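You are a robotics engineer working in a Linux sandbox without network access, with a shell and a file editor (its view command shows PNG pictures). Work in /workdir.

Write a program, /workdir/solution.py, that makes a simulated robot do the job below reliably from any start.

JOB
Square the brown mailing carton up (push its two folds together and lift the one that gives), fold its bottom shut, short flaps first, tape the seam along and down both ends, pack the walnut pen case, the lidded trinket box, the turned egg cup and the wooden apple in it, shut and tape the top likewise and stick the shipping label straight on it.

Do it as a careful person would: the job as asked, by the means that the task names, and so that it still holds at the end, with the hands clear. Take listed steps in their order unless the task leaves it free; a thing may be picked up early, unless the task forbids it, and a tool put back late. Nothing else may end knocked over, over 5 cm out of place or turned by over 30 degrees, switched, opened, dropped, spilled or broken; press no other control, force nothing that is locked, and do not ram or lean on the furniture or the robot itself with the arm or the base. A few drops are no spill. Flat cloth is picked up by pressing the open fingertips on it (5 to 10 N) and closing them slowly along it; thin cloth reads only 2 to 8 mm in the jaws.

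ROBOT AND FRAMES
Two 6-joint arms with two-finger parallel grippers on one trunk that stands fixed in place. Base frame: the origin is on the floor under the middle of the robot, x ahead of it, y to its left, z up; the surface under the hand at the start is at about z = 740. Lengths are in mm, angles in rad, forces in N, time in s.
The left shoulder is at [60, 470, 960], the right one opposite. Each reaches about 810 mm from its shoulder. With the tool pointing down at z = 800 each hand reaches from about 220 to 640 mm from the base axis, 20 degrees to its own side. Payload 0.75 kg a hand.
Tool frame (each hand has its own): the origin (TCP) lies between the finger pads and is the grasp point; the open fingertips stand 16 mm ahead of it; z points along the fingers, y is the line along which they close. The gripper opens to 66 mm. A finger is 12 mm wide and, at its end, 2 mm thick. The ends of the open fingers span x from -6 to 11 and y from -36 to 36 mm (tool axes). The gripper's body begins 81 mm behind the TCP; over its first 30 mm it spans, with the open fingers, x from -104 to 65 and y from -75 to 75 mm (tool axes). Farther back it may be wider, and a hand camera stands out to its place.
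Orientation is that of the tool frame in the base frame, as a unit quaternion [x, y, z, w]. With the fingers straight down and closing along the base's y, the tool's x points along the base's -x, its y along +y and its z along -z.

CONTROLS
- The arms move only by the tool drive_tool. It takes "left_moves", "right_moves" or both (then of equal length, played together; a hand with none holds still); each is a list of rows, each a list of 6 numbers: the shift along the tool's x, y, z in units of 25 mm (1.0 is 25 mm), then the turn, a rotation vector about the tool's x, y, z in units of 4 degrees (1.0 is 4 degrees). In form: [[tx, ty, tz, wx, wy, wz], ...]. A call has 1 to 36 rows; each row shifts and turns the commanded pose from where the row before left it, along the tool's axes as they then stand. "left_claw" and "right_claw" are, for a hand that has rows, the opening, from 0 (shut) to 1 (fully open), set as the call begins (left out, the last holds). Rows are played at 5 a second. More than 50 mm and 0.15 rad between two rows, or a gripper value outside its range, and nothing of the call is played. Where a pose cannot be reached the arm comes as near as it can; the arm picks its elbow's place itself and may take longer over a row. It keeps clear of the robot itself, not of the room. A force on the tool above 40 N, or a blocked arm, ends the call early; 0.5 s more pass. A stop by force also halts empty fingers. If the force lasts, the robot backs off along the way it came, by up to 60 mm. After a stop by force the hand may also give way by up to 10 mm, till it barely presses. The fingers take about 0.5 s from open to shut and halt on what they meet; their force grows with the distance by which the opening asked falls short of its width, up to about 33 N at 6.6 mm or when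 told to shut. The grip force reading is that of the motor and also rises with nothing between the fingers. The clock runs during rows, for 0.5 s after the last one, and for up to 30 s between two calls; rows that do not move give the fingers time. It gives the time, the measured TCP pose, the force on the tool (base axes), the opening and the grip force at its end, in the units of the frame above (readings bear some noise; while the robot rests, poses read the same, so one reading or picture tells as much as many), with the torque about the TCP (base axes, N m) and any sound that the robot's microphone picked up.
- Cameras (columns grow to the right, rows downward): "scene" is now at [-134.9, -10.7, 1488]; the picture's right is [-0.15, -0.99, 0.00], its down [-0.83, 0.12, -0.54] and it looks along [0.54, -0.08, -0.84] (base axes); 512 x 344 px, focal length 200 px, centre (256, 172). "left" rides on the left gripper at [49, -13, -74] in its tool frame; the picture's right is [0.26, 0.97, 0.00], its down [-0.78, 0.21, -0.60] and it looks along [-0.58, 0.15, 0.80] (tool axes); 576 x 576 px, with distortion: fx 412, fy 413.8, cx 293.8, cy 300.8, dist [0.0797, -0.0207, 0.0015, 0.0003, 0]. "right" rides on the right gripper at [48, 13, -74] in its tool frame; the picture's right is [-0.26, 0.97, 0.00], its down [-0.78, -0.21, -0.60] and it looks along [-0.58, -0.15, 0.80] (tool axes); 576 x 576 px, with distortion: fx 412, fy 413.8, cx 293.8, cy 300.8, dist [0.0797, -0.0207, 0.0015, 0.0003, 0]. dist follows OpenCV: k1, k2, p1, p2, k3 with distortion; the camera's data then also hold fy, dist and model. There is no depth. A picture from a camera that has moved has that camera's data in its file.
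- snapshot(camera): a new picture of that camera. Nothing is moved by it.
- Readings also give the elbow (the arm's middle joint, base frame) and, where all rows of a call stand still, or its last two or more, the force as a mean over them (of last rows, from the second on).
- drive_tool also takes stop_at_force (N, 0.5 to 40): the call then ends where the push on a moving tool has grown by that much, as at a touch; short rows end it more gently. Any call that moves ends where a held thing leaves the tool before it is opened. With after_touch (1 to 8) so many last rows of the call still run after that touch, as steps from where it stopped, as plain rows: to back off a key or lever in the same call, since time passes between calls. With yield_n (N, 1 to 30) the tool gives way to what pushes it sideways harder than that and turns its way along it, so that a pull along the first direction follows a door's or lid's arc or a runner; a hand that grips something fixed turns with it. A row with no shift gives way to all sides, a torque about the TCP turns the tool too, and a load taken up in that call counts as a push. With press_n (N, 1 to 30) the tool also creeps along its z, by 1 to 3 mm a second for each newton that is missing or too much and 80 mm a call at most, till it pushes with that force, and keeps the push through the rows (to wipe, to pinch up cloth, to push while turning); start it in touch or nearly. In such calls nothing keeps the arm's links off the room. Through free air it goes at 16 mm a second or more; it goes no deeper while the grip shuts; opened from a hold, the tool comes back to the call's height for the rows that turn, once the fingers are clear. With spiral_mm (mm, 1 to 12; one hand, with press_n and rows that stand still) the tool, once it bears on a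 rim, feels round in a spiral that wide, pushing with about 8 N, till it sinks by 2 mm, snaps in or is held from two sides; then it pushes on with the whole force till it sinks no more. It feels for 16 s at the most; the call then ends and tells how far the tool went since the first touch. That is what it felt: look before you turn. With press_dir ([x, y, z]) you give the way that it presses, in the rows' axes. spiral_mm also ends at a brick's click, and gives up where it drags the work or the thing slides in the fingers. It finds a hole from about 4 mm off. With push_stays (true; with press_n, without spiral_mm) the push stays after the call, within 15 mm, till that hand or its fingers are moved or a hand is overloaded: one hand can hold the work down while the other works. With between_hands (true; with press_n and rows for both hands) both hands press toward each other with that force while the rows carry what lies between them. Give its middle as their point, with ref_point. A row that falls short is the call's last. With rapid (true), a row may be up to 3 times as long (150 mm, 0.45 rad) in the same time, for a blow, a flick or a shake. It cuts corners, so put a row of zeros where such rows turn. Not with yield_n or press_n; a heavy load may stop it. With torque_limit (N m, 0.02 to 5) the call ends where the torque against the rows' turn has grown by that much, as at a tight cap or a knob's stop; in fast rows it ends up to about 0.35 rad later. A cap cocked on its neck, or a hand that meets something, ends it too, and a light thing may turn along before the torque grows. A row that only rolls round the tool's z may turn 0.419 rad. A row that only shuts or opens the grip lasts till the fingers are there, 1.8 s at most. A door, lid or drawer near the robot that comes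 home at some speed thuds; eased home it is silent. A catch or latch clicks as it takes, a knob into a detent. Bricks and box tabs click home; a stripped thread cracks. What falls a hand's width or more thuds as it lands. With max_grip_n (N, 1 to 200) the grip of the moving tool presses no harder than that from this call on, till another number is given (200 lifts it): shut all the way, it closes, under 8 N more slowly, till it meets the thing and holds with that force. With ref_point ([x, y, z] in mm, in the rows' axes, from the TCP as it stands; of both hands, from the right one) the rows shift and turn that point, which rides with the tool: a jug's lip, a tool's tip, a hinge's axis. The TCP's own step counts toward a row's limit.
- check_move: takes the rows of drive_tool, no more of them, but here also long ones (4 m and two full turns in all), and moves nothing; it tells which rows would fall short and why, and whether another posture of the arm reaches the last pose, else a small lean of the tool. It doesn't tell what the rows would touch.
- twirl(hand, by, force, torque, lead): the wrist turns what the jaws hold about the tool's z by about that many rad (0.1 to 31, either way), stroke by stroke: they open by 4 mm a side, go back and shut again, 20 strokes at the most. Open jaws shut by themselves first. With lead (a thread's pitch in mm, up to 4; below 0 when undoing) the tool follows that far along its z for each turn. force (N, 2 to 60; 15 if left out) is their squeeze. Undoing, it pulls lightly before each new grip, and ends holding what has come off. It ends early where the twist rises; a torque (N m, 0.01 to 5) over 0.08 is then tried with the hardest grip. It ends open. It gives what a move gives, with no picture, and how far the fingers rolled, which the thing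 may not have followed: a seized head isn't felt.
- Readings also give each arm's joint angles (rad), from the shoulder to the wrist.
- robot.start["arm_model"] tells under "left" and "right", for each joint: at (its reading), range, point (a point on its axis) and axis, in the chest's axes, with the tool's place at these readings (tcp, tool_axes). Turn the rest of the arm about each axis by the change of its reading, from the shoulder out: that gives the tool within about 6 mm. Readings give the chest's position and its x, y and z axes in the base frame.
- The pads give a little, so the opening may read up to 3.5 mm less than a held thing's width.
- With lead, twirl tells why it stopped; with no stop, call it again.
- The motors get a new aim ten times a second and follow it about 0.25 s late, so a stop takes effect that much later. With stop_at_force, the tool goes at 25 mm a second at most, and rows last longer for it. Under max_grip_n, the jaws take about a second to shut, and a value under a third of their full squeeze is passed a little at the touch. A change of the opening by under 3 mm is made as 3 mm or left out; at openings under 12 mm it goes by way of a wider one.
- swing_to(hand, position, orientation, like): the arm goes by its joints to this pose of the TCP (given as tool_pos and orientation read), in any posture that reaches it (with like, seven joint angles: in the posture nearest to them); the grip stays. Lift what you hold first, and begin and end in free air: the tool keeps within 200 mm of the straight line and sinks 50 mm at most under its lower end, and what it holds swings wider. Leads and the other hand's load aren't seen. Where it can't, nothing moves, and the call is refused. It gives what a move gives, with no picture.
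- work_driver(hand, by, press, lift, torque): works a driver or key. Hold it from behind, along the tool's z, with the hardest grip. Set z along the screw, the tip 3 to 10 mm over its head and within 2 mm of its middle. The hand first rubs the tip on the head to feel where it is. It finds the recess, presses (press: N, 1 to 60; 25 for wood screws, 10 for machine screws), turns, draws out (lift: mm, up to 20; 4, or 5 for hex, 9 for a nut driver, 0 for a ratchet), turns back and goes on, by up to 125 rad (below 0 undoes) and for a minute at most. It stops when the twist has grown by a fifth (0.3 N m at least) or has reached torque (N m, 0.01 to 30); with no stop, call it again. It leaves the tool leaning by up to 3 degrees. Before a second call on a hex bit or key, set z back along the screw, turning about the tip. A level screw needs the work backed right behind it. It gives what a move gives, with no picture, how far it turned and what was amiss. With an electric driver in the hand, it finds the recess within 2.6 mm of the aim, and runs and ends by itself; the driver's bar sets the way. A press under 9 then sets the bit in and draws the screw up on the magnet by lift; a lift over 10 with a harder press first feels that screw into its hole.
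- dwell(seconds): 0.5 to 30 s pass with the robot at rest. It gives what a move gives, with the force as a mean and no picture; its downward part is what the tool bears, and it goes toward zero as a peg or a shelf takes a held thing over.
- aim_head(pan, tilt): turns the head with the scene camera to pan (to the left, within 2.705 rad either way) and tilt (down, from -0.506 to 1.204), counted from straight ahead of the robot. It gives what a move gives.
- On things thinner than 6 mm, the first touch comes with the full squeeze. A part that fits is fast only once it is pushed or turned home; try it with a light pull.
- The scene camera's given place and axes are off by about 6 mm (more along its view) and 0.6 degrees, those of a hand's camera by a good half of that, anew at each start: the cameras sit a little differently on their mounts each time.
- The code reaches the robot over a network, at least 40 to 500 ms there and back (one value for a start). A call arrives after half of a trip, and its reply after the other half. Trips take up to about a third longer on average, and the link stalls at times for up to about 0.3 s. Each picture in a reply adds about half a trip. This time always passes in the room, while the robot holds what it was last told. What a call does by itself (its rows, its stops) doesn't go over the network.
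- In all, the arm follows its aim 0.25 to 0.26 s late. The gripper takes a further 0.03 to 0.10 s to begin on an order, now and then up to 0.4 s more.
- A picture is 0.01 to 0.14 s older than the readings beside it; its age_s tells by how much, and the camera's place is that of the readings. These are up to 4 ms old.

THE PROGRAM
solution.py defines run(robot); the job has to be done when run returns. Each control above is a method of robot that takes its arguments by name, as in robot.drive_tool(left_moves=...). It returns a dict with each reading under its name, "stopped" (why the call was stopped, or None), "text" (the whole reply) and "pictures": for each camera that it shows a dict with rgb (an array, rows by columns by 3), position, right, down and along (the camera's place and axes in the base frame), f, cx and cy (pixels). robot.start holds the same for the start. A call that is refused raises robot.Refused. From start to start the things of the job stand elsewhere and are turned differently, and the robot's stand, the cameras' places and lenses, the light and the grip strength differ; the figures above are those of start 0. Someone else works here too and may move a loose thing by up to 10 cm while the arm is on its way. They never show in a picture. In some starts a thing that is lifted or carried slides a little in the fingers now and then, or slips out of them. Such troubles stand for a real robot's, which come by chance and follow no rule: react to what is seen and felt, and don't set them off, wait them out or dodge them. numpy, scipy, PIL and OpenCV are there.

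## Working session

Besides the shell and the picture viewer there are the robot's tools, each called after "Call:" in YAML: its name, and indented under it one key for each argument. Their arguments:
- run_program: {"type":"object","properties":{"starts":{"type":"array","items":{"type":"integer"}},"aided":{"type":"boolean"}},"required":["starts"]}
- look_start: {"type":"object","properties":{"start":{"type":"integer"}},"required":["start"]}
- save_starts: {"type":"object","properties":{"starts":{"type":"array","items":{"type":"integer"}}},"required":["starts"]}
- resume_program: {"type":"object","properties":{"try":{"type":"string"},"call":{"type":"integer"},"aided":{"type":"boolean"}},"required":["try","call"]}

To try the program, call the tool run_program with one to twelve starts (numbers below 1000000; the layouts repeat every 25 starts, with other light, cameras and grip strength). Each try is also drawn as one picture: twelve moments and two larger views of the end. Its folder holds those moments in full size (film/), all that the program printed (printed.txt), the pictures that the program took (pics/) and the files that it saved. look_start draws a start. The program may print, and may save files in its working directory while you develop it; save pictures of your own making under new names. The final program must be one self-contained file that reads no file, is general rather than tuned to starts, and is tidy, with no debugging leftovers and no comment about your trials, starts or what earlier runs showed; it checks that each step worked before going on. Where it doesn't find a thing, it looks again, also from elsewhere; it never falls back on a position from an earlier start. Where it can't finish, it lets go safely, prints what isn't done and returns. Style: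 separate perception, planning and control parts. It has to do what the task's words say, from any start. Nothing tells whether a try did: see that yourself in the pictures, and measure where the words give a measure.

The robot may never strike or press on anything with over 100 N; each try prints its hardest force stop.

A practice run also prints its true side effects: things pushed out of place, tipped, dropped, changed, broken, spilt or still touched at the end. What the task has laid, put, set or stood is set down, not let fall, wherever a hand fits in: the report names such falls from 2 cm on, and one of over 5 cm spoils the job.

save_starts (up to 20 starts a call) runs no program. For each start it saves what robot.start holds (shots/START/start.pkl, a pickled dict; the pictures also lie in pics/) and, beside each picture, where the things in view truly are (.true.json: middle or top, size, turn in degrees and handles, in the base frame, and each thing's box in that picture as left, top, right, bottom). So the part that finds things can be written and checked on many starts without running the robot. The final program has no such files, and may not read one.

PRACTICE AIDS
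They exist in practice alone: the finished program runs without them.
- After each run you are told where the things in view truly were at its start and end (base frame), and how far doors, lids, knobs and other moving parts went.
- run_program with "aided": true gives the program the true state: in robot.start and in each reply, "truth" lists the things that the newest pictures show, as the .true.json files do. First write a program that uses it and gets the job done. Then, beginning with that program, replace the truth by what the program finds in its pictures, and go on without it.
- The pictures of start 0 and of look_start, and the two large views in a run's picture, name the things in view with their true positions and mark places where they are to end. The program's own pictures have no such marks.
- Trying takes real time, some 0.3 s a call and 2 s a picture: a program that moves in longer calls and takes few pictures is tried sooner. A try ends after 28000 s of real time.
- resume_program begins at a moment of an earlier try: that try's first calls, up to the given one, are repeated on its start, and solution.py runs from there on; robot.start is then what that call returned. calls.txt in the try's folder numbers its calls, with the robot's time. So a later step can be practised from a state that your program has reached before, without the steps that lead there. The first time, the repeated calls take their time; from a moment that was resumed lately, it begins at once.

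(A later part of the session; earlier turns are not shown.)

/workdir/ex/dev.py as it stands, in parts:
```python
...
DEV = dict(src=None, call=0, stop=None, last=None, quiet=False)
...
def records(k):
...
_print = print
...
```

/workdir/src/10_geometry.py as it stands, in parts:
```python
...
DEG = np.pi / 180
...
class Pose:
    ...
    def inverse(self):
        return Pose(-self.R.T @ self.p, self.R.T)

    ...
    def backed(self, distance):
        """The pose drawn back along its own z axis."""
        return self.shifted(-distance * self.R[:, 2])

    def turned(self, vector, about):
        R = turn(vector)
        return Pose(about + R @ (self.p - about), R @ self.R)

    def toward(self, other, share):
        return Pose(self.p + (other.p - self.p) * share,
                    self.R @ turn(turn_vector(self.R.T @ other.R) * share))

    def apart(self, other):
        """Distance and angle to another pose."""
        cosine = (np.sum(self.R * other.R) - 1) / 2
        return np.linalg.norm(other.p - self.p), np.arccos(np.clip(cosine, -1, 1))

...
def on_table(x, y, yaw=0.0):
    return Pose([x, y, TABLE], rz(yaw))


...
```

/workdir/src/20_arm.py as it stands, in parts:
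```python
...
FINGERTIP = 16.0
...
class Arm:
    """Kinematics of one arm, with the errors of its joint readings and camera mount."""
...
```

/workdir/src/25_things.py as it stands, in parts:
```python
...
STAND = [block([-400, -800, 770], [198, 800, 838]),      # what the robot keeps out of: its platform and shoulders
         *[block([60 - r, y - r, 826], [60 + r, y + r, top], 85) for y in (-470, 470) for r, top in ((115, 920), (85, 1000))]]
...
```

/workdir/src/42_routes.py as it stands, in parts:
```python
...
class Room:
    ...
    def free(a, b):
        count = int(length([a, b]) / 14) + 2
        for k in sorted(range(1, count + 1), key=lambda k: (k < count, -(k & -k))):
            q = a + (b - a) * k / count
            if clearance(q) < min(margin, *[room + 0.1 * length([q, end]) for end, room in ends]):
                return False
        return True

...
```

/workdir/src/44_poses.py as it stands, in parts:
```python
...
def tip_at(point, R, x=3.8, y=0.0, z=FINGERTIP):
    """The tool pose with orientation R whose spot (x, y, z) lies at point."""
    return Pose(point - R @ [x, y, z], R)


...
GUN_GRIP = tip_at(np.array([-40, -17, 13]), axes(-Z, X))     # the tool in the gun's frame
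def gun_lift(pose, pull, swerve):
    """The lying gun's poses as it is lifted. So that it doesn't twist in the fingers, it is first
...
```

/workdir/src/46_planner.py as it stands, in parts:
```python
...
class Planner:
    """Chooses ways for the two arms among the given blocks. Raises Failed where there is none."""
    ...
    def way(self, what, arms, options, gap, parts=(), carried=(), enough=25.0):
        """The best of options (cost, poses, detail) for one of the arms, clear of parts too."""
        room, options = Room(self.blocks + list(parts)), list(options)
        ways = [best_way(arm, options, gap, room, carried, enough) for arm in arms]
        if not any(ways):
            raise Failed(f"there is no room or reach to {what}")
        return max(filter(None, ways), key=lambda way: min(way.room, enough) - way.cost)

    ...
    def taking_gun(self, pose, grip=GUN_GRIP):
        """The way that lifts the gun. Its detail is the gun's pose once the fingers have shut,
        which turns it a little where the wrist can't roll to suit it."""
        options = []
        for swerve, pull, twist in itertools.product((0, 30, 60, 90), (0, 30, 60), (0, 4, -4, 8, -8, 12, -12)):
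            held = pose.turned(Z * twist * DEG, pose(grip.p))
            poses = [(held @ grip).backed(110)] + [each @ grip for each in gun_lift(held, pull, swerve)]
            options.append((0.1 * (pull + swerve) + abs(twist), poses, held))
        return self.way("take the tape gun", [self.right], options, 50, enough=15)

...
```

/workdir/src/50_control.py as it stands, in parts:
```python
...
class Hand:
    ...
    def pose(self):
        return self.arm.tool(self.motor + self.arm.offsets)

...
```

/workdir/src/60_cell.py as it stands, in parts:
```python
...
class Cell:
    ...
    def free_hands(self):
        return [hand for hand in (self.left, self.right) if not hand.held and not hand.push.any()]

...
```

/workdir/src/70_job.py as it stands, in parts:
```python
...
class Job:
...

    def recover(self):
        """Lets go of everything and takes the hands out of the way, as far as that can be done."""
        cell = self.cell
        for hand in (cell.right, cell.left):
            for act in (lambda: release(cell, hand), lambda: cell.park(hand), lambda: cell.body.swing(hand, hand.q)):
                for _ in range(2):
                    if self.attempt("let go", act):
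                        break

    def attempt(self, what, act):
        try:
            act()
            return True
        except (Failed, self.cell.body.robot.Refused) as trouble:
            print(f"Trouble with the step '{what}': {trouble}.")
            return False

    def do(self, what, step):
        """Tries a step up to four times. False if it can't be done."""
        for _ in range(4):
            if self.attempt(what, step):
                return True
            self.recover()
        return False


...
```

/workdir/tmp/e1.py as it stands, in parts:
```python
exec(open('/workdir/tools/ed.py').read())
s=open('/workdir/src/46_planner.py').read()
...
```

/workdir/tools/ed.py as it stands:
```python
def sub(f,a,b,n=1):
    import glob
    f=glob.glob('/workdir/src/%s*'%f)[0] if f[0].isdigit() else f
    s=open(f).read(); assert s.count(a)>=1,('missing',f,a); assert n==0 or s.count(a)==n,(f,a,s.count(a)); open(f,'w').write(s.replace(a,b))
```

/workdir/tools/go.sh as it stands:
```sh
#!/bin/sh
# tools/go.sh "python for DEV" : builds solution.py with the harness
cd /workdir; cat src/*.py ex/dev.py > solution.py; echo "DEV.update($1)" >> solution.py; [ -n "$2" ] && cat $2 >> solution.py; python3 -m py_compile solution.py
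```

```bash
cd /workdir && cat > tmp/e.py <<'E'
exec(open('/workdir/tools/ed.py').read())
sub('46','''        """The way that lifts the gun. Its detail is the gun's pose once the fingers have shut,
        which turns it a little where the wrist can't roll to suit it."""
        options = []
        for swerve, pull, twist in itertools.product((0, 30, 60, 90), (0, 30, 60), (0, 4, -4, 8, -8, 12, -12)):
            held = pose.turned(Z * twist * DEG, pose(grip.p))
            poses = [(held @ grip).backed(110)] + [each @ grip for each in gun_lift(held, pull, swerve)]
            options.append((0.1 * (pull + swerve) + abs(twist), poses, held))
''','''        """The way that lifts the gun. Its detail is the gun's pose once the fingers have shut, which turns
        it a little where the wrist can't roll to suit it. A gun that droops is righted by the table."""
        options, low = [], grip.toward(GUN_GRIP, float(grip.apart(GUN_GRIP)[1] > 8 * DEG))
        for swerve, pull, twist in itertools.product((0, 30, 60, 90), (0, 30, 60), (0, 4, -4, 8, -8, 12, -12)):
            held = pose.turned(Z * twist * DEG, pose(grip.p))
            lift = zip(gun_lift(held, pull, swerve), (0, 0, 0.4, 1, 1))
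            poses = [(held @ low).backed(110)] + [each @ low.toward(grip, share) for each, share in lift]
            options.append((0.1 * (pull + swerve) + abs(twist), poses, held))
''')
sub('70','''    def recover(self):
        """Lets go of everything and takes the hands out of the way, as far as that can be done."""
''','''    def recover(self):
        """Lets go of everything and takes the hands out of the way. False if they don't come free."""
''')
sub('70','''                    if self.attempt("let go", act):
                        break
''','''                    if self.attempt("let go", act):
                        break
        return len(cell.free_hands()) == 2
''')
sub('70','''        except (Failed, self.cell.body.robot.Refused) as trouble:
''','''        except Exception as trouble:    # whatever it is, the hands have to be brought to safety
''')
sub('70','''            self.recover()
        return False
''','''            if not self.recover():
                break
        return False
''')
E
python3 tmp/e.py && cat src/10_geometry.py | sed -n 1,117p | grep -n "def \|class " ; grep -n "def toward" -A8 src/10_geometry.py; cat tools/mock.py
```

```text
22:class Failed(Exception):
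26:def unit(v):
31:def rx(a):
36:def ry(a):
41:def rz(a):
46:def turn(vector):
50:def turn_vector(matrix):
54:def wrap(angle, period=2 * np.pi):
58:def axes(z, x):
65:class Pose:
68:    def __init__(self, p=(0, 0, 0), R=np.eye(3)):
72:    def __matmul__(self, other):
75:    def __call__(self, points):
78:    def inverse(self):
81:    def shifted(self, shift):
84:    def backed(self, distance):
88:    def turned(self, vector, about):
92:    def toward(self, other, share):
96:    def apart(self, other):
102:    def yaw(self):
106:def on_table(x, y, yaw=0.0):
114:def box_corners(pose, size):
92:    def toward(self, other, share):
93-        return Pose(self.p + (other.p - self.p) * share,
94-                    self.R @ turn(turn_vector(self.R.T @ other.R) * share))
95-
96-    def apart(self, other):
97-        """Distance and angle to another pose."""
98-        cosine = (np.sum(self.R * other.R) - 1) / 2
99-        return np.linalg.norm(other.p - self.p), np.arccos(np.clip(cosine, -1, 1))
100-
"""kinematic stand-in with perfect perception: mock.py [-v] layouts..  checks planning, rows and unplanned collisions"""
import sys,pickle,glob,time,traceback,os
exec(compile(''.join(open(f).read() for f in sorted(glob.glob('/workdir/src/*.py'))),'/workdir/solution.py','exec'))
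np.set_printoptions(precision=1, suppress=True, linewidth=220)
V='-v' in sys.argv; L=pickle.load(open('/workdir/tmp/lay2.pkl','rb')); LAST=os.environ.get('LAST'); JIT=int(os.environ.get('JIT',0))
class Mock:
    class Refused(Exception): pass
    def __init__(s,lay):
        s.q=dict(lay['q']); s.gap={h:66. for h in HANDS}; s.A={h:Arm(h) for h in HANDS}; s.t=s.n=s.pics=0; s.start=s.rep(); s.cpu=time.process_time(); s.most=0
    def rep(s):
        r=dict(stopped=None,text='',time=s.t,heard='rip')
        for h in HANDS:
            P=s.A[h].tool(s.q[h]); r[h+'_tool_pos']=P.p; r[h+'_orientation']=Rotation.from_matrix(P.R).as_quat(); r[h+'_joint angles']=np.insert(s.q[h],2,0); r[h+'_finger_gap']=s.gap[h]; r[h+'_force']=-s.cell.body.hands[h].push if hasattr(s,'cell') else [0,0,0]
        return r
    def drive_tool(s,**a):
        n=set(); s.n+=1
        for h in HANDS:
            if h+'_moves' not in a: continue
            assert 1<=len(a[h+'_moves'])<=36; n.add(len(a[h+'_moves'])); hand=s.cell.body.hands[h]; s.q[h]=hand.goal.copy()
            if hand.point.any() and abs(hand.push[2]+5.5)<1e-6 and s.cell.carton.pose.inverse()(hand.aim(hand.point))[0]<-112: s.q[h]=hand.arm.joints(hand.aim.shifted(-12*Z),hand.q)-hand.arm.offsets
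            if h+'_claw' in a:
                s.gap[h]=a[h+'_claw']*66
                if s.gap[h]==0:
                    f=sys._getframe(1); names=[]
                    while f: names.append(f.f_code.co_name); name=f.f_locals.get('name') if f.f_code.co_name=='grip_on' else locals().get('name'); f=f.f_back
                    if 'claw' in names: s.gap[h]=THINGS[name].width-1 if 'grip_on' in names else 0 if 'stick_label' in names else 3
            for r in a[h+'_moves']: assert np.linalg.norm(r[:3])<=2 and np.linalg.norm(r[3:])*4*DEG<=.15
        assert len(n)==1; s.t+=.2*n.pop()+.5
        f=sys._getframe(1); names=[]
        while f: names.append(f.f_code.co_name); f=f.f_back
        return dict(s.rep(),heard='snap') if 'down_near_wall' in names and '<genexpr>' in names else s.rep()
    def swing_to(s,hand,position,orientation,like): s.q[hand]=np.delete(like,2); s.t+=3; s.n+=1; return s.rep()
    def aim_head(s,**k): return s.rep()
    def dwell(s,**k): return s.rep()
def where():
    f,out=sys._getframe(2),[]
    while f and len(out)<2:
        if f.f_code.co_name not in('follow','move','press','travel','go','alone','trace','<lambda>','<dictcomp>'): out.append('%s:%d'%(f.f_code.co_name,f.f_lineno))
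        f=f.f_back
    return '<'.join(out)
_follow=Body.follow; SEEN=set()
def follow(b,paths,claws=None,*a,**k):
    cell=b.robot.cell; n=max(map(len,paths.values())); w=where()
    for i in range(0,n,2):
        B={h:arm_balls(h.arm,paths[h][min(i,len(paths[h])-1)] if h in paths else h.q,hand_balls((claws or {}).get(h,h.gap) or h.gap,h.carried)) for h in b.hands.values()}
        hits=[('arms',ball_gap(*B.values())+4)]
        for h in paths:
            hits+=[(h.name+' '+nm,Room(THINGS[nm].blocks_at(p)).clearance(B[h])+3) for nm,p in cell.things.items() if not(nm=='label' and 'stick' in w or nm=='pen case' and 'rake' in w)]+[(h.name+' fixture',Room(cell.fixtures).clearance(B[h])+3),(h.name+' limit',100*(h.arm.spare(paths[h][min(i,len(paths[h])-1)])+.01))]
        for nm,c in hits:
            if c<0 and (nm,w) not in SEEN: SEEN.add((nm,w)); print('   HIT',nm,round(c),w)
    if b.right in paths and b.right.held and b.right.held[0]=='tape gun' and 'begin' in w+'begin'*('lay_gun' in w and sys._getframe(1).f_code.co_name=='travel'):
        gz=max(abs(b.right.arm.tool(q).R[2,2]) for q in paths[b.right])
        if V or gz>.66: print('   gz %.2f'%gz,len(paths[b.right]),w)
    return _follow(b,paths,claws,*a,**k)
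Body.follow=follow
def calibrate_(c):
    body=c.body; lay=body.robot.lay; flat=lay['F']
    body.follow({hand: joint_path(hand.arm, [hand.q, PARKED[name]]) for name, hand in body.hands.items()})
    if JIT:
        for h in body.hands.values(): h.arm.errors=np.clip(RNG.normal(size=12),-1.8,1.8)*ERROR_SPREAD
    c.carton,c.table=lying_carton(flat,FLAT_LEAN),lay['table']
def sight(c,name,view,anywhere=False):
    c.things.setdefault(name,c.body.robot.lay['T'][name]); return True
def track(c,*h,**k):
    c.body.robot.pics+=1+len(h)+len(c.parked()); return c.carton
Cell.calibrate,Cell.sight,Cell.track=calibrate_,sight,track
def view(e,h=None): e.body.robot.pics+=1; return 1
Cell.has_slid=lambda *a:False; Eyes.view=view; taped_share=lambda *a:1
if os.path.exists('/workdir/tools/mock_more.py'): exec(open('/workdir/tools/mock_more.py').read())
_mv=Planner.moving
def mv(p,*a,**k):
    t=time.process_time(); r=_mv(p,*a,**k)
    if V: print('   moving',r and [(w.arm.name, round(w.room), w.detail.p[:2].round().tolist(), round(np.arccos(-w[1].R[2, 2]) / DEG)) for w in r], '%.1fs' % (time.process_time()-t))
    return r
Planner.moving=mv
_rk=Planner.raking
def rk(p,*a):
    r=_rk(p,*a)
    if 'approach' in where(): print('   rake',r and (round(r[0].room),round(np.arccos(-r[0][1].R[2,2])/DEG),round((r[0].detail[-1].yaw-r[0].detail[0].yaw)/DEG)))
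    return r
Planner.raking=rk
_pw=plan_workplace
def plan_workplace(*a):
    t=time.process_time(); r=_pw(*a); print('   workplace',[(*p.p[:2].round().astype(int).tolist(),round(p.yaw/DEG)) for p in r[0]] or 'as is 0',r[2],'%.0fs'%(time.process_time()-t)); return r
for s in [int(a) for a in sys.argv[1:] if a[0]!='-'] or range(25):
    RNG=np.random.default_rng(s+100*JIT); lay=dict(L[s]); J=lambda v:on_table(*(np.array(v)+(JIT>0)*RNG.normal(size=3)*[2,2,.01]))
    lay['F']=J(lay['flat']); lay['T']={n:J(v) for n,v in lay['things'].items()}; m=Mock(lay); m.lay=lay; job=Job(m); m.cell=job.cell; SEEN.clear(); t0=time.process_time(); print('LAYOUT',s,flush=True)
    for what,step in job.steps():
        t=time.process_time()
        try: step()
        except Failed as e:
            print('  FAILED',what,':',e,'@',' > '.join('%s:%d'%(f.name,f.lineno) for f in traceback.extract_tb(sys.exc_info()[2])[1:]),flush=True); TILES.append(picture(job.cell)); cv2.putText(TILES[-1],'%d %s'%(s,what),(2,14),0,.5,(0,0,0),1); break
        if V: print('  ',what,'calls',m.n,'t%.0f cpu %.0f'%(m.t,time.process_time()-t),flush=True)
        if what==LAST: break
    else: print('  OK calls',m.n,'pics',m.pics,'t %.0f cpu %.0f'%(m.t,time.process_time()-t0),flush=True)
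if TILES:
    sys.path.append('/workdir/tools'); from mont import mont; mont(TILES[:12],'/workdir/tmp/m.png',3,1)
```

```bash
cd /workdir && cat > tmp/e.py <<'E'
exec(open('/workdir/tools/ed.py').read())
sub('46','''        options, low = [], grip.toward(GUN_GRIP, float(grip.apart(GUN_GRIP)[1] > 8 * DEG))
''','''        options, low = [], tip_at(grip(FINGERTIP * Z), GUN_GRIP.R, 0) if grip.R[0, 2] < -0.12 else grip
''')
E
python3 tmp/e.py && cat > tmp/w.py <<'E'
exec(open('/workdir/tools/rp.py').read())
held=GUN_GRIP.inverse().turned(-41*DEG*Y,FINGERTIP*Z); g=held.inverse(); _print(g.R, g(FINGERTIP*Z), GUN_GRIP(FINGERTIP*Z), held.p-GUN_GRIP.inverse().p)
P=Planner(Arm('left'),Arm('right'),STAND); DEV['quiet']=True
class T: n=0
TAP=T()
w=P.taking_gun(on_table(464,-601,0.07),g); _print(w.room,[(p@held)([150,-62,0]).round() for p in w.poses])
E
python3 tmp/w.py
```

```text
[[ 0.8  0.   0.7]
 [ 0.  -1.   0. ]
 [ 0.7  0.  -0.8]] [-43.8 -17.   13. ] [-43.8 -17.   13. ] [-19.3   0.   25.5]
24.027194547016393 [array([ 546., -657.,  823.]), array([ 618., -652.,  740.]), array([ 618., -652.,  740.]), array([ 618., -652.,  741.]), array([ 618., -652.,  742.]), array([ 618., -652.,  797.])]
```

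```bash
cd /workdir && sed -i 's/if grip.R\[0, 2\] < -0.12 else grip/if grip.R[0, 2] > 0.12 else grip/' src/46_planner.py && python3 tmp/w.py | tail -1 && python3 tools/mock.py 3 7 8 | tail -12 && tools/go.sh "tries=2"
```

```text
60 [array([ 562., -656.,  726.]), array([ 562., -656.,  616.]), array([ 545., -645.,  626.]), array([ 577., -615.,  678.]), array([ 618., -652.,  742.]), array([ 618., -652.,  797.])]
   workplace as is 0 [] 1s
   rake (16, 25, -25)
   rake (16, 25, -25)
  OK calls 633 pics 127 t 1189 cpu 29
LAYOUT 7
   workplace [(385, -261, -84), (390, -200, -84)] ['trinket box', 'apple', 'pen case', 'egg cup'] 6s
   workplace as is 0 [] 1s
  OK calls 621 pics 118 t 1162 cpu 21
LAYOUT 8
   workplace [(389, -164, -83), (390, -110, -83)] ['trinket box', 'apple', 'pen case', 'egg cup'] 3s
   workplace as is 0 [] 1s
  OK calls 618 pics 118 t 1152 cpu 16
```

Call:
run_program:
  starts: [9,8,10,7]
  aided: true

```text
start 9: the program ran to its end; ended at 1403 s after 794 calls; force stops 1, the hardest at 46 N; side effects: order carton left top is still touched; order carton right top is still touched; picture: runs/073_start9/film.png
truly, at the start (base frame, mm): brown mailing carton middle [353.0, -177.0, 742.0], turned -95.0 degrees; walnut pen case middle [643.0, -124.0, 753.0], turned -120.0 degrees; brown mailing carton inside top [308.0, -173.0, 813.0], turned -95.0 degrees; lidded trinket box middle [434.0, 142.0, 761.0], turned -147.0 degrees; turned egg cup middle [303.0, 91.0, 761.0], turned 168.0 degrees; wooden apple middle [388.0, 54.0, 760.0], turned 106.0 degrees; shipping label middle [638.0, 89.0, 815.0], turned -68.0 degrees; brown mailing carton left wall middle [356.0, -142.0, 748.0], turned to 2.0 degrees (shut 90.0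, open 0.0); brown mailing carton left top flap middle [438.0, -150.0, 748.0], turned to 0.0 degrees (shut 90.0, open 0.0); brown mailing carton front top flap middle [439.0, -185.0, 742.0], turned to 0.0 degrees (shut 90.0, open 0.0); brown mailing carton left bottom flap middle [274.0, -135.0, 748.0], turned to 0.0 degrees (shut 90.0, open 0.0); brown mailing carton front bottom flap middle [267.0, -169.0, 742.0], turned to 0.0 degrees (shut 90.0, open 0.0); brown mailing carton back wall middle [340.0, -317.0, 751.0], turned to 178.0 degrees (shut 90.0, open 0.0); brown mailing carton back top flap middle [426.0, -325.0, 751.0], turned to 0.0 degrees (shut 90.0, open 0.0); brown mailing carton back bottom flap middle [254.0, -309.0, 751.0], turned to 0.0 degrees (shut 90.0, open 0.0); label feeder middle [669.0, 102.0, 777.0], turned -68.0 degrees
truly, at the end (base frame, mm): brown mailing carton middle [427.0, -39.0, 792.0], turned -49.0 degrees; walnut pen case middle [364.0, -92.0, 760.0], turned -49.0 degrees; brown mailing carton inside top [372.0, -86.0, 748.0], turned -49.0 degrees; lidded trinket box middle [404.0, -62.0, 765.0], turned 92.0 degrees; turned egg cup middle [390.0, -121.0, 794.0], turned -121.0 degrees; wooden apple middle [343.0, -68.0, 794.0], turned -122.0 degrees; shipping label middle [638.0, 89.0, 815.0], turned -68.0 degrees; brown mailing carton back wall middle [318.0, -132.0, 792.0], turned to 89.8 degrees (shut 90.0, open 0.0); brown mailing carton back top flap middle [312.0, -137.0, 878.0], turned to -12.3 degrees (shut 90.0, open 0.0); brown mailing carton right top flap middle [419.0, -139.0, 833.0], turned to 100.6 degrees (shut 90.0, open 0.0); brown mailing carton left top flap middle [325.0, -31.0, 833.0], turned to 100.0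 degrees (shut 90.0, open 0.0); brown mailing carton back bottom flap middle [345.0, -109.0, 742.0], turned to 90.0 degrees (shut 90.0, open 0.0); brown mailing carton front top flap middle [432.0, -34.0, 878.0], turned to -11.6 degrees (shut 90.0, open 0.0); brown mailing carton front bottom flap middle [400.0, -62.0, 742.0], turned to 90.0 degrees (shut 90.0, open 0.0); brown mailing carton right wall middle [442.0, -166.0, 792.0], turned to 90.2 degrees (shut 90.0, open 0.0); brown mailing carton left wall middle [302.0, -5.0, 792.0], turned to 90.2 degrees (shut 90.0, open 0.0)
truly, parts that move: brown mailing carton left wall turns from 90 (shut) to 0 (open) degrees: 2 at the start, 2 to 135 on the way, 90.2 at the end; brown mailing carton left top flap turns from 90 (shut) to 0 (open) degrees: 0 at the start, 0 to 100 on the way, 100 at the end; brown mailing carton front top flap turns from 90 (shut) to 0 (open) degrees: 0 at the start, -113.9 to 9.2 on the way, -11.6 at the end; brown mailing carton left bottom flap turns from 90 (shut) to 0 (open) degrees: 0 at the start, 0 to 91.8 on the way, 89.7 at the end; brown mailing carton front bottom flap turns from 90 (shut) to 0 (open) degrees: 0 at the start, -3.3 to 90.4 on the way, 90 at the end; brown mailing carton back wall turns from 90 (shut) to 0 (open) degrees: 178 at the start, 45 to 178 on the way, 89.8 at the end; brown mailing carton back top flap turns from 90 (shut) to 0 (open) degrees: 0 at the start, -127.4 to 10.8 on the way, -12.3 at the end; brown mailing carton back bottom flap turns from 90 (shut) to 0 (open) degrees: 0 at the start, -1.8 to 90.3 on the way, 90 at the end
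Trouble with the step 'pack the pen case': a move was stopped (stopped in row 1 (right hand): the force on the tool passed its limit at 46 N (the readings are from after the stop); the commanded pose is now the measured one).
failed at call 539
Trouble with the step 'fold the top shut': there is no room or reach to pinch the long flap.
failed at call 748
Trouble with the step 'fold the top shut': there is no room or reach to pinch the long flap.
failed at call 794
ended at call 794

start 8: the program ran to its end; ended at 1983 s after 1052 calls; force stops 0; side effects: none; picture: runs/073_start8/film.png
truly, at the start (base frame, mm): brown mailing carton middle [381.0, -166.0, 742.0], turned -73.0 degrees; walnut pen case middle [608.0, -129.0, 753.0], turned -177.0 degrees; brown mailing carton inside top [338.0, -179.0, 813.0], turned -73.0 degrees; lidded trinket box middle [348.0, 94.0, 761.0], turned 77.0 degrees; turned egg cup middle [297.0, 12.0, 761.0], turned -122.0 degrees; wooden apple middle [465.0, 20.0, 760.0], turned 117.0 degrees; shipping label middle [610.0, 31.0, 815.0], turned -84.0 degrees; brown mailing carton back bottom flap middle [338.0, -325.0, 751.0], turned to 0.0 degrees (shut 90.0, open 0.0); brown mailing carton front bottom flap middle [298.0, -191.0, 742.0], turned to 0.0 degrees (shut 90.0, open 0.0); brown mailing carton back wall middle [421.0, -300.0, 751.0], turned to 178.0 degrees (shut 90.0, open 0.0); brown mailing carton left bottom flap middle [292.0, -156.0, 748.0], turned to 0.0 degrees (shut 90.0, open 0.0); brown mailing carton left wall middle [371.0, -132.0, 748.0], turned to 2.0 degrees (shut 90.0, open 0.0); brown mailing carton left top flap middle [450.0, -109.0, 748.0], turned to 0.0 degrees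 (shut 90.0, open 0.0); brown mailing carton back top flap middle [504.0, -275.0, 751.0], turned to 0.0 degrees (shut 90.0, open 0.0); brown mailing carton front top flap middle [464.0, -141.0, 742.0], turned to 0.0 degrees (shut 90.0, open 0.0); label feeder middle [643.0, 34.0, 777.0], turned -84.0 degrees
truly, at the end (base frame, mm): brown mailing carton middle [425.0, -54.0, 792.0], turned -46.0 degrees; shipping label middle [610.0, 31.0, 815.0], turned -84.0 degrees; red tape gun middle [424.0, -497.0, 769.0], turned 14.0 degrees
truly, parts that move: brown mailing carton back bottom flap turns from 90 (shut) to 0 (open) degrees: 0 at the start, 0 to 90.3 on the way, 90.1 at the end; brown mailing carton front bottom flap turns from 90 (shut) to 0 (open) degrees: 0 at the start, 0 to 90.3 on the way, 90 at the end; brown mailing carton back wall turns from 90 (shut) to 0 (open) degrees: 178 at the start, 45 to 178 on the way, 87.9 at the end; brown mailing carton left bottom flap turns from 90 (shut) to 0 (open) degrees: 0 at the start, 0 to 93.3 on the way, 89.7 at the end; brown mailing carton left wall turns from 90 (shut) to 0 (open) degrees: 2 at the start, 2 to 135 on the way, 92.1 at the end; brown mailing carton left top flap turns from 90 (shut) to 0 (open) degrees: 0 at the start, 0 to 104.9 on the way, 89.9 at the end; brown mailing carton back top flap turns from 90 (shut) to 0 (open) degrees: 0 at the start, -122 to 90.4 on the way, 90.2 at the end; brown mailing carton front top flap turns from 90 (shut) to 0 (open) degrees: 0 at the start, -115.4 to 90.3 on the way, 90.2 at the end
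Trouble with the step 'pack the trinket box': the fingers missed the trinket box.
failed at call 581
Trouble with the step 'tape the top': the tape isn't on all of the seam.
failed at call 913
Trouble with the step 'tape the top': the tape isn't on all of the seam.
failed at call 1052
ended at call 1052

start 10: the program ran to its end; ended at 1390 s after 879 calls; force stops 1, the hardest at 42 N; side effects: order label is still touched; picture: runs/073_start10/film.png
truly, at the start (base frame, mm): walnut pen case middle [657.0, -160.0, 753.0], turned -100.0 degrees; brown mailing carton inside top [329.0, -156.0, 813.0], turned -80.0 degrees; lidded trinket box middle [325.0, 135.0, 761.0], turned -115.0 degrees; turned egg cup middle [635.0, 125.0, 761.0], turned -127.0 degrees; wooden apple middle [493.0, 60.0, 760.0], turned 128.0 degrees; shipping label middle [589.0, 12.0, 815.0], turned -98.0 degrees; brown mailing carton back wall middle [397.0, -287.0, 751.0], turned to 178.0 degrees (shut 90.0, open 0.0); brown mailing carton back top flap middle [482.0, -272.0, 751.0], turned to 0.0 degrees (shut 90.0, open 0.0); brown mailing carton back bottom flap middle [312.0, -301.0, 751.0], turned to 0.0 degrees (shut 90.0, open 0.0); brown mailing carton left wall middle [368.0, -114.0, 748.0], turned to 2.0 degrees (shut 90.0, open 0.0); brown mailing carton front top flap middle [459.0, -134.0, 742.0], turned to 0.0 degrees (shut 90.0, open 0.0); brown mailing carton left top flap middle [449.0, -100.0, 748.0], turned to 0.0 degrees (shut 90.0, open 0.0); brown mailing carton front bottom flap middle [288.0, -163.0, 742.0], turned to 0.0 degrees (shut 90.0, open 0.0); brown mailing carton left bottom flap middle [286.0, -128.0, 748.0], turned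 to 0.0 degrees (shut 90.0, open 0.0); red tape gun middle [454.0, -483.0, 769.0], turned 19.0 degrees; vane hub middle [650.0, 565.0, 753.0], turned -90.0 degrees
truly, at the end (base frame, mm): brown mailing carton middle [382.0, -28.0, 742.0], turned 26.0 degrees; brown mailing carton inside top [401.0, -68.0, 813.0], turned 26.0 degrees; shipping label middle [344.0, 306.0, 1141.0], turned -22.0 degrees; red tape gun middle [457.0, -481.0, 769.0], turned 19.0 degrees
truly, parts that move: brown mailing carton back wall turns from 90 (shut) to 0 (open) degrees: 178 at the start, 45 to 178 on the way, 88.1 at the end; brown mailing carton back top flap turns from 90 (shut) to 0 (open) degrees: 0 at the start, -124.4 to 90.3 on the way, 90.2 at the end; brown mailing carton back bottom flap turns from 90 (shut) to 0 (open) degrees: 0 at the start, 0 to 90.1 on the way, 89.5 at the end; brown mailing carton left wall turns from 90 (shut) to 0 (open) degrees: 2 at the start, 2 to 135 on the way, 91.9 at the end; brown mailing carton front top flap turns from 90 (shut) to 0 (open) degrees: 0 at the start, -117.5 to 90.3 on the way, 90.2 at the end; brown mailing carton left top flap turns from 90 (shut) to 0 (open) degrees: 0 at the start, 0 to 101.5 on the way, 89.9 at the end; brown mailing carton front bottom flap turns from 90 (shut) to 0 (open) degrees: 0 at the start, -0.4 to 90.4 on the way, 89.8 at the end; brown mailing carton left bottom flap turns from 90 (shut) to 0 (open) degrees: 0 at the start, 0 to 94.1 on the way, 89.6 at the end
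Trouble with the step 'stick the label on': a move was stopped (stopped in row 1 (left hand): the force on the tool passed its limit at 42 N (the readings are from after the stop); the commanded pose is now the measured one).
failed at call 864
Trouble with the step 'stick the label on': the carton isn't as it should be.
failed at call 874
Trouble with the step 'stick the label on': the carton isn't as it should be.
failed at call 879
ended at call 879

start 7: the program ran to its end; ended at 685 s after 434 calls; force stops 0; side effects: order carton back bottom is still touched; order carton front bottom is still touched; picture: runs/073_start7/film.png
truly, at the start (base frame, mm): brown mailing carton middle [392.0, -262.0, 742.0], turned -94.0 degrees; walnut pen case middle [596.0, -255.0, 753.0], turned -87.0 degrees; brown mailing carton inside top [348.0, -258.0, 813.0], turned -94.0 degrees; lidded trinket box middle [382.0, 24.0, 761.0], turned 18.0 degrees; turned egg cup middle [281.0, -94.0, 761.0], turned 19.0 degrees; wooden apple middle [401.0, -84.0, 760.0], turned -66.0 degrees; shipping label middle [554.0, -49.0, 815.0], turned -83.0 degrees; brown mailing carton back wall middle [383.0, -401.0, 751.0], turned to 178.0 degrees (shut 90.0, open 0.0); brown mailing carton back bottom flap middle [297.0, -395.0, 751.0], turned to 0.0 degrees (shut 90.0, open 0.0); brown mailing carton left wall middle [395.0, -227.0, 748.0], turned to 2.0 degrees (shut 90.0, open 0.0); brown mailing carton front bottom flap middle [306.0, -256.0, 742.0], turned to 0.0 degrees (shut 90.0, open 0.0); brown mailing carton left bottom flap middle [313.0, -221.0, 748.0], turned to 0.0 degrees (shut 90.0, open 0.0); brown mailing carton back top flap middle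 [469.0, -407.0, 751.0], turned to 0.0 degrees (shut 90.0, open 0.0); brown mailing carton front top flap middle [479.0, -267.0, 742.0], turned to 0.0 degrees (shut 90.0, open 0.0); brown mailing carton left top flap middle [477.0, -232.0, 748.0], turned to 0.0 degrees (shut 90.0, open 0.0); label feeder middle [587.0, -45.0, 777.0], turned -83.0 degrees
truly, at the end (base frame, mm): brown mailing carton middle [313.0, -127.0, 861.0], turned -47.0 degrees; walnut pen case middle [434.0, -723.0, 753.0], turned 145.0 degrees; lidded trinket box middle [310.0, -575.0, 761.0], turned -130.0 degrees; turned egg cup middle [270.0, -636.0, 761.0], turned 32.0 degrees; wooden apple middle [588.0, -498.0, 760.0], turned -61.0 degrees; shipping label middle [554.0, -49.0, 815.0], turned -83.0 degrees; brown mailing carton left bottom flap middle [316.0, -22.0, 908.0], turned to 89.7 degrees (shut 90.0, open 0.0); brown mailing carton left wall middle [290.0, 3.0, 861.0], turned to 92.4 degrees (shut 90.0, open 0.0); brown mailing carton back bottom flap middle [388.0, -48.0, 912.0], turned to 89.3 degrees (shut 90.0, open 0.0); brown mailing carton front bottom flap middle [339.0, -102.0, 912.0], turned to 89.5 degrees (shut 90.0, open 0.0); red tape gun middle [480.0, -615.0, 769.0], turned 5.0 degrees; brown mailing carton back wall middle [413.0, -24.0, 860.0], turned to 87.6 degrees (shut 90.0, open 0.0); brown mailing carton right bottom flap middle [411.0, -128.0, 908.0], turned to 89.7 degrees (shut 90.0, open 0.0); brown mailing carton left top flap middle [289.0, 2.0, 778.0], turned to -0.0 degrees (shut 90.0, open 0.0); brown mailing carton back top flap middle [408.0, -29.0, 775.0], turned to 11.2 degrees (shut 90.0, open 0.0); brown mailing carton front top flap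 middle [312.0, -128.0, 775.0], turned to -1.4 degrees (shut 90.0, open 0.0)
truly, parts that move: brown mailing carton back wall turns from 90 (shut) to 0 (open) degrees: 178 at the start, 45 to 178 on the way, 87.6 at the end; brown mailing carton back bottom flap turns from 90 (shut) to 0 (open) degrees: 0 at the start, -1.5 to 90.2 on the way, 89.3 at the end; brown mailing carton left wall turns from 90 (shut) to 0 (open) degrees: 2 at the start, 2 to 135 on the way, 92.4 at the end; brown mailing carton front bottom flap turns from 90 (shut) to 0 (open) degrees: 0 at the start, -2.2 to 90.4 on the way, 89.5 at the end; brown mailing carton left bottom flap turns from 90 (shut) to 0 (open) degrees: 0 at the start, -0.2 to 92.1 on the way, 89.7 at the end; brown mailing carton back top flap turns from 90 (shut) to 0 (open) degrees: 0 at the start, -0.2 to 13.6 on the way, 11.2 at the end; brown mailing carton front top flap turns from 90 (shut) to 0 (open) degrees: 0 at the start, -3.7 to 6.3 on the way, -1.4 at the end; brown mailing carton left top flap turns from 90 (shut) to 0 (open) degrees: 0 at the start, 0 to 0 on the way, -0 at the end
Trouble with the step 'make room': the fingers missed the apple.
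failed at call 82
Trouble with the step 'make room': a move was stopped (stopped in row 14 (right hand): the held thing left the tool; the commanded pose is now the measured one).
failed at call 137
Trouble with the step 'tape the bottom': a move was stopped (stopped in row 9 (right hand): the held thing left the tool; the commanded pose is now the measured one).
failed at call 434
ended at call 434
```

```bash
cd /workdir; cat tools/lg.sh; grep -h "STEP\|PRINT" runs/073_start10/log.txt | cut -c1-150; sed -n '/STEP 16/,$p' runs/073_start10/log.txt | cut -c1-260 | tail -60
```

```text
#!/bin/sh
# lg.sh run_start from to [all]: log lines between two calls
awk -v a=$2 -v b=$3 '$1>=a && $1<=b' /workdir/runs/$(echo $1 | sed 's/_/_start/')*/log.txt | { if [ -z "$4" ]; then grep -v '^[0-9]* t[0-9]' | grep -v '^[0-9]* snap \(left\|right\)' | grep -v 'SIGHT .* None True'; else grep -- "$4"; fi; } | sed 's/array//g; s/  */ /g' | cut -c1-${W:-200}
0 STEP 0 look round t0
42 STEP 1 make room t81
111 STEP 2 square the carton up t194
162 STEP 3 stand it bottom up t282
179 STEP 4 fold the bottom shut t308
271 STEP 5 tape the bottom t422
397 STEP 6 tip the carton over t641
422 STEP 7 stand it upright t685
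447 STEP 8 spread the flaps t719
484 STEP 9 pack the pen case t774
529 STEP 10 pack the trinket box t841
553 STEP 11 pack the egg cup t885
578 STEP 12 pack the apple t920
598 STEP 13 raise the flaps t952
634 STEP 14 fold the top shut t1010
725 STEP 15 tape the top t1125
842 STEP 16 stick the label on t1332
864 PRINT Trouble with the step 'stick the label on': a move was stopped (stopped in row 1 (left hand): the force on the tool passed its limit at 42 N
864 PRINT failed at call 864
874 PRINT Trouble with the step 'stick the label on': the carton isn't as it should be.
874 PRINT failed at call 874
879 PRINT Trouble with the step 'stick the label on': the carton isn't as it should be.
879 PRINT failed at call 879
879 PRINT ended at call 879
842 STEP 16 stick the label on t1332
843 snap scene 
844 snap left 
845 snap right 
845 TRACK stick_label:2780<attempt:2903 [377.1 -89.4 792.2] yaw -47.3 lean 90.0 [90. 90. 90. 90.] err [-0.8  0.8  0.2] spread 0.0 yaw -0.6 0.2s
846 snap scene 
846 SIGHT label None True [587.7   7.5] -8 err [-3.5  1.2] 0.4 age 0 0.0s
847 t1340 begin:1993<approach:2106 | l [488.6  50.  851. ] lag [ 0.5 -1.9  2.5] F [0 0 2] push [0. 0. 0.] gap 29.9
848 t1341 settle:1914<begin:1994 | l [488.3  48.  852.9] lag [0.8 0.1 0.7] F [-1  3  2] push [0. 0. 0.] gap 29.9
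849 snap left btf=90 bw=88 ftf=90 ltf=90 lw=92 rtf=90 rw=92
849 SIGHT label left True [589.5   7.8] -9 err [-1.8  1.4] -0.1 age 0 0.0s
850 t1342 begin:1993<approach:2106 | l [489.8  48.2 852.8] lag [1.4 1.2 0.7] F [-1  0  1] push [0. 0. 0.] gap 29.9
851 t1343 settle:1914<stick_label:2784 | l [491.4  50.3 852.1] lag [-0.1 -1.   1.4] F [0 1 1] push [0. 0. 0.] gap 29.9
852 t1344 settle:1914<stick_label:2784 | l [492.2  50.  854. ] lag [-0.9 -0.7 -0.5] F [0 1 0] push [0. 0. 0.] gap 29.9
853 t1345 settle:1914<stick_label:2784 | l [491.4  50.1 852.8] lag [-0.1 -0.8  0.7] F [0 0 0] push [0. 0. 0.] gap 29.9
854 t1347 stick_label:2785<attempt:2903 | l [545.9  22.2 820.9] lag [1.5 0.1 0.9] F [-4  3  2] push [0. 0. 0.] gap 29.9
855 t1348 settle:1914<stick_label:2786 | l [547.4  22.4 820.9] lag [ 0.1 -0.1  0.9] F [-3  3  1] push [0. 0. 0.] gap 29.9
856 t1349 claw:1919<stick_label:2787 | l [550.1  21.  827.9] lag [-2.6  1.2 -6.1] F [-5  4  6] push [0. 0. 0.] gap 0.0
857 t1351 stick_label:2788<attempt:2903 | l [539.6  23.7 841.4] lag [-0.1 -0.2  0.4] F [ 3 -3 -4] push [0. 0. 0.] gap 0.0
858 t1354 stick_label:2789<attempt:2903 | l [506.7  42.2 942.8] lag [ 0.6 -0.6  1.7] F [ 2 -3 -2] push [0. 0. 0.] gap 0.0
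860 TEXT heard: thud
860 t1367 stick_label:2790<attempt:2903 | l [390.9 -41.9 928.7] lag [-0.8 -1.3  0.9] F [-2  4  1] push [0. 0. 0.] gap 0.3
861 t1367 settle:1914<stick_label:2791 | l [390.9 -43.1 928.8] lag [-0.8 -0.1  0.7] F [-2  3  2] push [0. 0. 0.] gap 0.3
862 t1372 stick_label:2792<attempt:2903 | l [386.3 -37.2 895.5] lag [ -8.8   7.6 -35.2] F [ 0  2 19] push [0. 0. 0.] gap 0.3
863 t1372 settle:1914<stick_label:2793 | l [386.3 -37.2 895.3] lag [ -8.8   7.6 -35. ] F [ 2  2 32] push [0. 0. 0.] gap 0.3
864 STOP stopped in row 1 (left hand): the force on the tool passed its limit at 42 N (the readings are from after the stop); the commanded pose is now the measured one
864 t1374 settle:1914<stick_label:2793 | l [386.1 -37.7 896. ] lag [0. 0. 0.] F [0 0 4] push [0. 0. 0.] gap 0.3
864 PRINT Trouble with the step 'stick the label on': a move was stopped (stopped in row 1 (left hand): the force on the tool passed its limit at 42 N (the readings are from after the stop); the commanded pose is now the measured one).
864   at attempt:2903 > <lambda>:2835 > stick_label:2793 > settle:1914 > follow:1831
864 PRINT failed at call 864
865 TEXT stops so far: 1, the hardest at 42 N
866 TEXT stops so far: 1, the hardest at 42 N
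866 t1376 release:2250<attempt:2903 | l [386.5 -37.6 898.1] lag [-0.4 -0.1 -2.1] F [ 2 -1 -3] push [0. 0. 0.] gap 0.3
867 TEXT stops so far: 1, the hardest at 42 N
867 t1377 claw:1919<release:2256 | l [386.7 -37.6 898.6] lag [-0.5 -0.  -2.6] F [ 0 -1 -3] push [0. 0. 0.] gap 0.3
868 TEXT stops so far: 1, the hardest at 42 N
868 t1379 release:2257<attempt:2903 | l [360.8  12.3 950.9] lag [ -0.    0.7 -10.2] F [ 3 -4 -3] push [0. 0. 0.] gap 0.3
869 TEXT stops so far: 1, the hardest at 42 N
869 t1384 park:2012<attempt:2903 | l [ 326.1  329.1 1194.7] lag [ 6.  -3.3 -7.1] F [ 0 -1 -1] push [0. 0. 0.] gap 0.3
870 TEXT stops so far: 1, the hardest at 42 N
870 t1386 claw:1919<park:2014 | l [ 325.7  329.8 1195.7] lag [ 6.4 -4.  -8.1] F [-1 -2 -1] push [0. 0. 0.] gap 66.0
871 TEXT stops so far: 1, the hardest at 42 N
872 snap scene 
873 snap left 
874 snap right 
874 TRACK FAILED stick_label:2780<attempt:2903
874 PRINT Trouble with the step 'stick the label on': the carton isn't as it should be.
874   at attempt:2903 > <lambda>:2835 > stick_label:2780 > track:2135
874 PRINT failed at call 874
875 TEXT stops so far: 1, the hardest at 42 N
876 TEXT stops so far: 1, the hardest at 42 N
877 snap scene 
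878 snap left 
879 snap right 
879 TRACK FAILED stick_label:2780<attempt:2903
879 PRINT Trouble with the step 'stick the label on': the carton isn't as it should be.
879   at attempt:2903 > <lambda>:2835 > stick_label:2780 > track:2135
879 PRINT failed at call 879
879 PRINT ended at call 879
```

View /workdir/runs/073_start10/film.png

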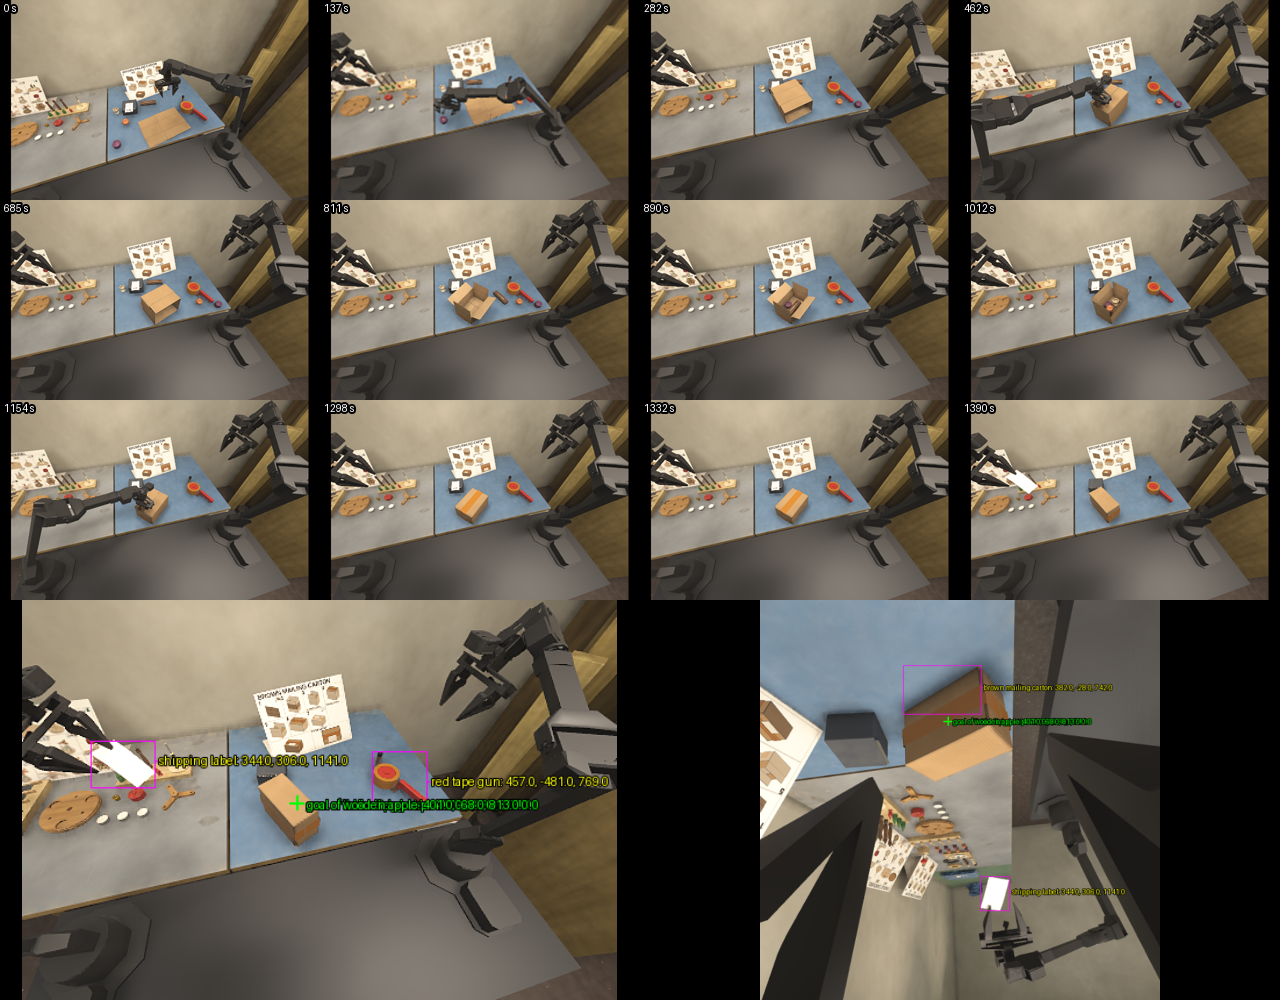

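```bash
cd /workdir && cat tools/mv.sh; cat > tmp/w.py <<'E'
exec(open('/workdir/tools/rp.py').read())
R=records('73_10')
for n in range(857,862):
    k,a,r=R[n]
    _print(n,k,{x:(len(v) if 'moves' in x else np.round(v,2) if not isinstance(v,str) else v) for x,v in a.items()},np.round(r['left_joint angles'],2),np.round(r['left_tool_pos']),r.get('heard'),r['time'])
E
python3 tmp/w.py; grep -n "^85[89]\|^860" runs/073_start10/log.txt | cut -c1-200; cat src/40_paths.py
```

```text
#!/bin/sh
# mv.sh run_start from to: all log lines, compact
awk -v a=$2 -v b=$3 '$1>=a && $1<=b' /workdir/runs/$(echo $1 | sed 's/_/_start/')*/log.txt | grep -v '^[0-9]* snap \(left\|right\)' | sed -E 's/<[a-z_]+:[0-9]+//; s/ t[0-9]+ / /; s/array//g; s/ +/ /g; s/\[ /[/g; s/ \]/]/g; s/ push \[-?0. -?0. -?0.\]//g; s/(-?[0-9]+)\.[0-9]?/\1/g; s/ \|/|/g' | cut -c1-${W:-190}
857 drive_tool {'left_moves': 6} [ 0.8  0.8  0.   1.5 -2.   0.4 -2.4] [549.  36. 844.] None 1351.1
858 drive_tool {'left_moves': 14} [ 0.9  0.5  0.   1.6 -1.6  0.4 -2.8] [515.  55. 943.] None 1354.5
859 drive_tool {'left_moves': 36} [ 0.9  0.3  0.   1.9  1.2  0.4 -1.7] [323.   8. 912.] None 1362.4
860 drive_tool {'left_moves': 18} [ 0.9  0.5  0.   1.8  2.6  0.3 -1.1] [398. -38. 934.] thud 1366.6
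861 drive_tool {'left_moves': 1} [ 0.9  0.5  0.   1.8  2.6  0.3 -1.1] [398. -39. 934.] None 1367.4
1036:858 t1354 stick_label:2789<attempt:2903 | l [506.7  42.2 942.8] lag [ 0.6 -0.6  1.7] F [ 2 -3 -2] push [0. 0. 0.] gap 0.0
1037:860 TEXT heard: thud
1038:860 t1367 stick_label:2790<attempt:2903 | l [390.9 -41.9 928.7] lag [-0.8 -1.3  0.9] F [-2  4  1] push [0. 0. 0.] gap 0.3
# ======================================================================================
# Planning: paths
# ======================================================================================

ROW_TIME = 0.2


def straight_paths(ways, speed, least=1, spin=None):
    """Joint paths, one step a row, for {key: (arm, joints now, poses from the present one on)}.
    All ways have equally many poses and pass them together."""
    paths = {key: [q] for key, (_, q, _) in ways.items()}
    legs = len(next(iter(ways.values()))[2]) - 1
    step, spin = speed * ROW_TIME, spin or min(speed / 1000, 0.12)
    lengths = [max(max(np.array(way[k].apart(way[k + 1])) / [step, spin]) for _, _, way in ways.values())
               for k in range(legs)]
    lengths = np.maximum(lengths, least / legs)
    marks = np.r_[0, np.cumsum(lengths) + 1e-6 * np.arange(1, legs + 1)]
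    for mark in np.linspace(0, marks[-1], int(np.ceil(marks[-1])) + 1)[1:]:
        k = min(np.searchsorted(marks, mark) - 1, legs - 1)
        for key, (arm, _, way) in ways.items():
            pose = way[k].toward(way[k + 1], (mark - marks[k]) / (marks[k + 1] - marks[k]))
            q = arm.joints(pose, paths[key][-1])
            if q is None or arm.spare(q) < -0.04 or np.max(np.abs(q - paths[key][-1])) > 0.9:
                raise Failed(f"the {arm.name} arm can't pass {np.round(pose.p)}")
            paths[key].append(q)
    return {key: path[1:] for key, path in paths.items()}


def joint_path(arm, corners, speed=170.0):
    """A path through sets of joint angles, one step a row, easing in and out."""
    fine = np.concatenate([np.linspace(a, b, 24, endpoint=False) for a, b in zip(corners, corners[1:])]
                          + [corners[-1:]])
    poses = [arm.tool(q) for q in fine]
    steps = [max(*(np.array(a.apart(b)) / [speed * ROW_TIME, min(speed / 1400, 0.125)]), change / 0.14)
             for a, b, change in zip(poses, poses[1:], np.abs(np.diff(fine, axis=0)).max(axis=1))]
    marks = np.r_[0, np.cumsum(np.add(steps, 1e-6))]
    count = int(np.ceil(marks[-1])) + 2
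    pace = np.cumsum(np.minimum(1, np.minimum(np.arange(count) + 1, count - np.arange(count)) / 2.5))
    return list(np.column_stack([np.interp(pace / pace[-1] * marks[-1], marks, joint)
                                 for joint in fine.T]))


def looking(arm, eye, target, up, above):
    """The tool pose that puts the hand's camera at eye, with target that angle above the
    picture's middle, where the fingers hide less."""
    pose = Pose(eye, axes(target - eye, np.cross(target - eye, up))) @ arm.mount.inverse()
    return pose.turned(-above * pose.R[:, 1], eye)


def faces(way, points):
    """Whether the hand's camera has a good part of the points in view at the start of a way."""
    local = (way[0] @ way.arm.mount).inverse()(points)
    return np.mean(np.abs(local[:, :2]).max(axis=1) < 0.66 * local[:, 2]) > 0.2


def calibration_postures(arm, middle, count=8):
    """Postures that show the flat carton from many sides and tell most about the arm's errors."""
    rng, probe = np.random.default_rng(0), Arm(arm.name)
    marks = middle + np.array([[x, y, 0] for x in (-110, 110) for y in (-150, 150)])
    options = []
    for _ in range(6000):
        eye = middle + rng.uniform([-250, -400, 230], [150, 400, 450])
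        up = rz(rng.uniform(0, 2 * np.pi))[:, 0]
        pose = looking(arm, eye, middle, up, -8 * DEG)
        q = arm.joints(pose)
        if (arm.spare(q) > 0.12 and q[2] < 2.45 and q[4] > 0.35 and abs(q[3]) < 1.5 and abs(q[5]) < 2.4
                and 930 < pose.p[2] and 250 < pose.p[0] < 600 and pose.R[2, 2] < -0.2
                and 340 < np.linalg.norm(eye - middle) < 540):
            def seen(errors):
                probe.errors = errors
                local = camera_pose(probe, q).inverse()(marks)
                return (local[:, :2] / local[:, 2:]).ravel() * 412

            J = np.column_stack([seen(0.01 * e) - seen(0 * e) for e in np.diag(ERROR_SPREAD)]) * 100
            options.append((q, J.T @ J))
            if len(options) == 80:
                break
    chosen, information = [], np.eye(12)
    while options and len(chosen) < count:
        best = int(np.argmax([np.linalg.slogdet(information + gain)[1] for _, gain in options]))
        q, gain = options.pop(best)
        chosen.append(q)
        information += gain
    return chosen


def in_turn(start, postures):
    """The postures in an order that keeps the moves between them short."""
    left, ordered = list(postures), [start]
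    while left:
        ordered.append(left.pop(int(np.argmin([np.abs(q - ordered[-1]).max() for q in left]))))
    return ordered[1:]
```

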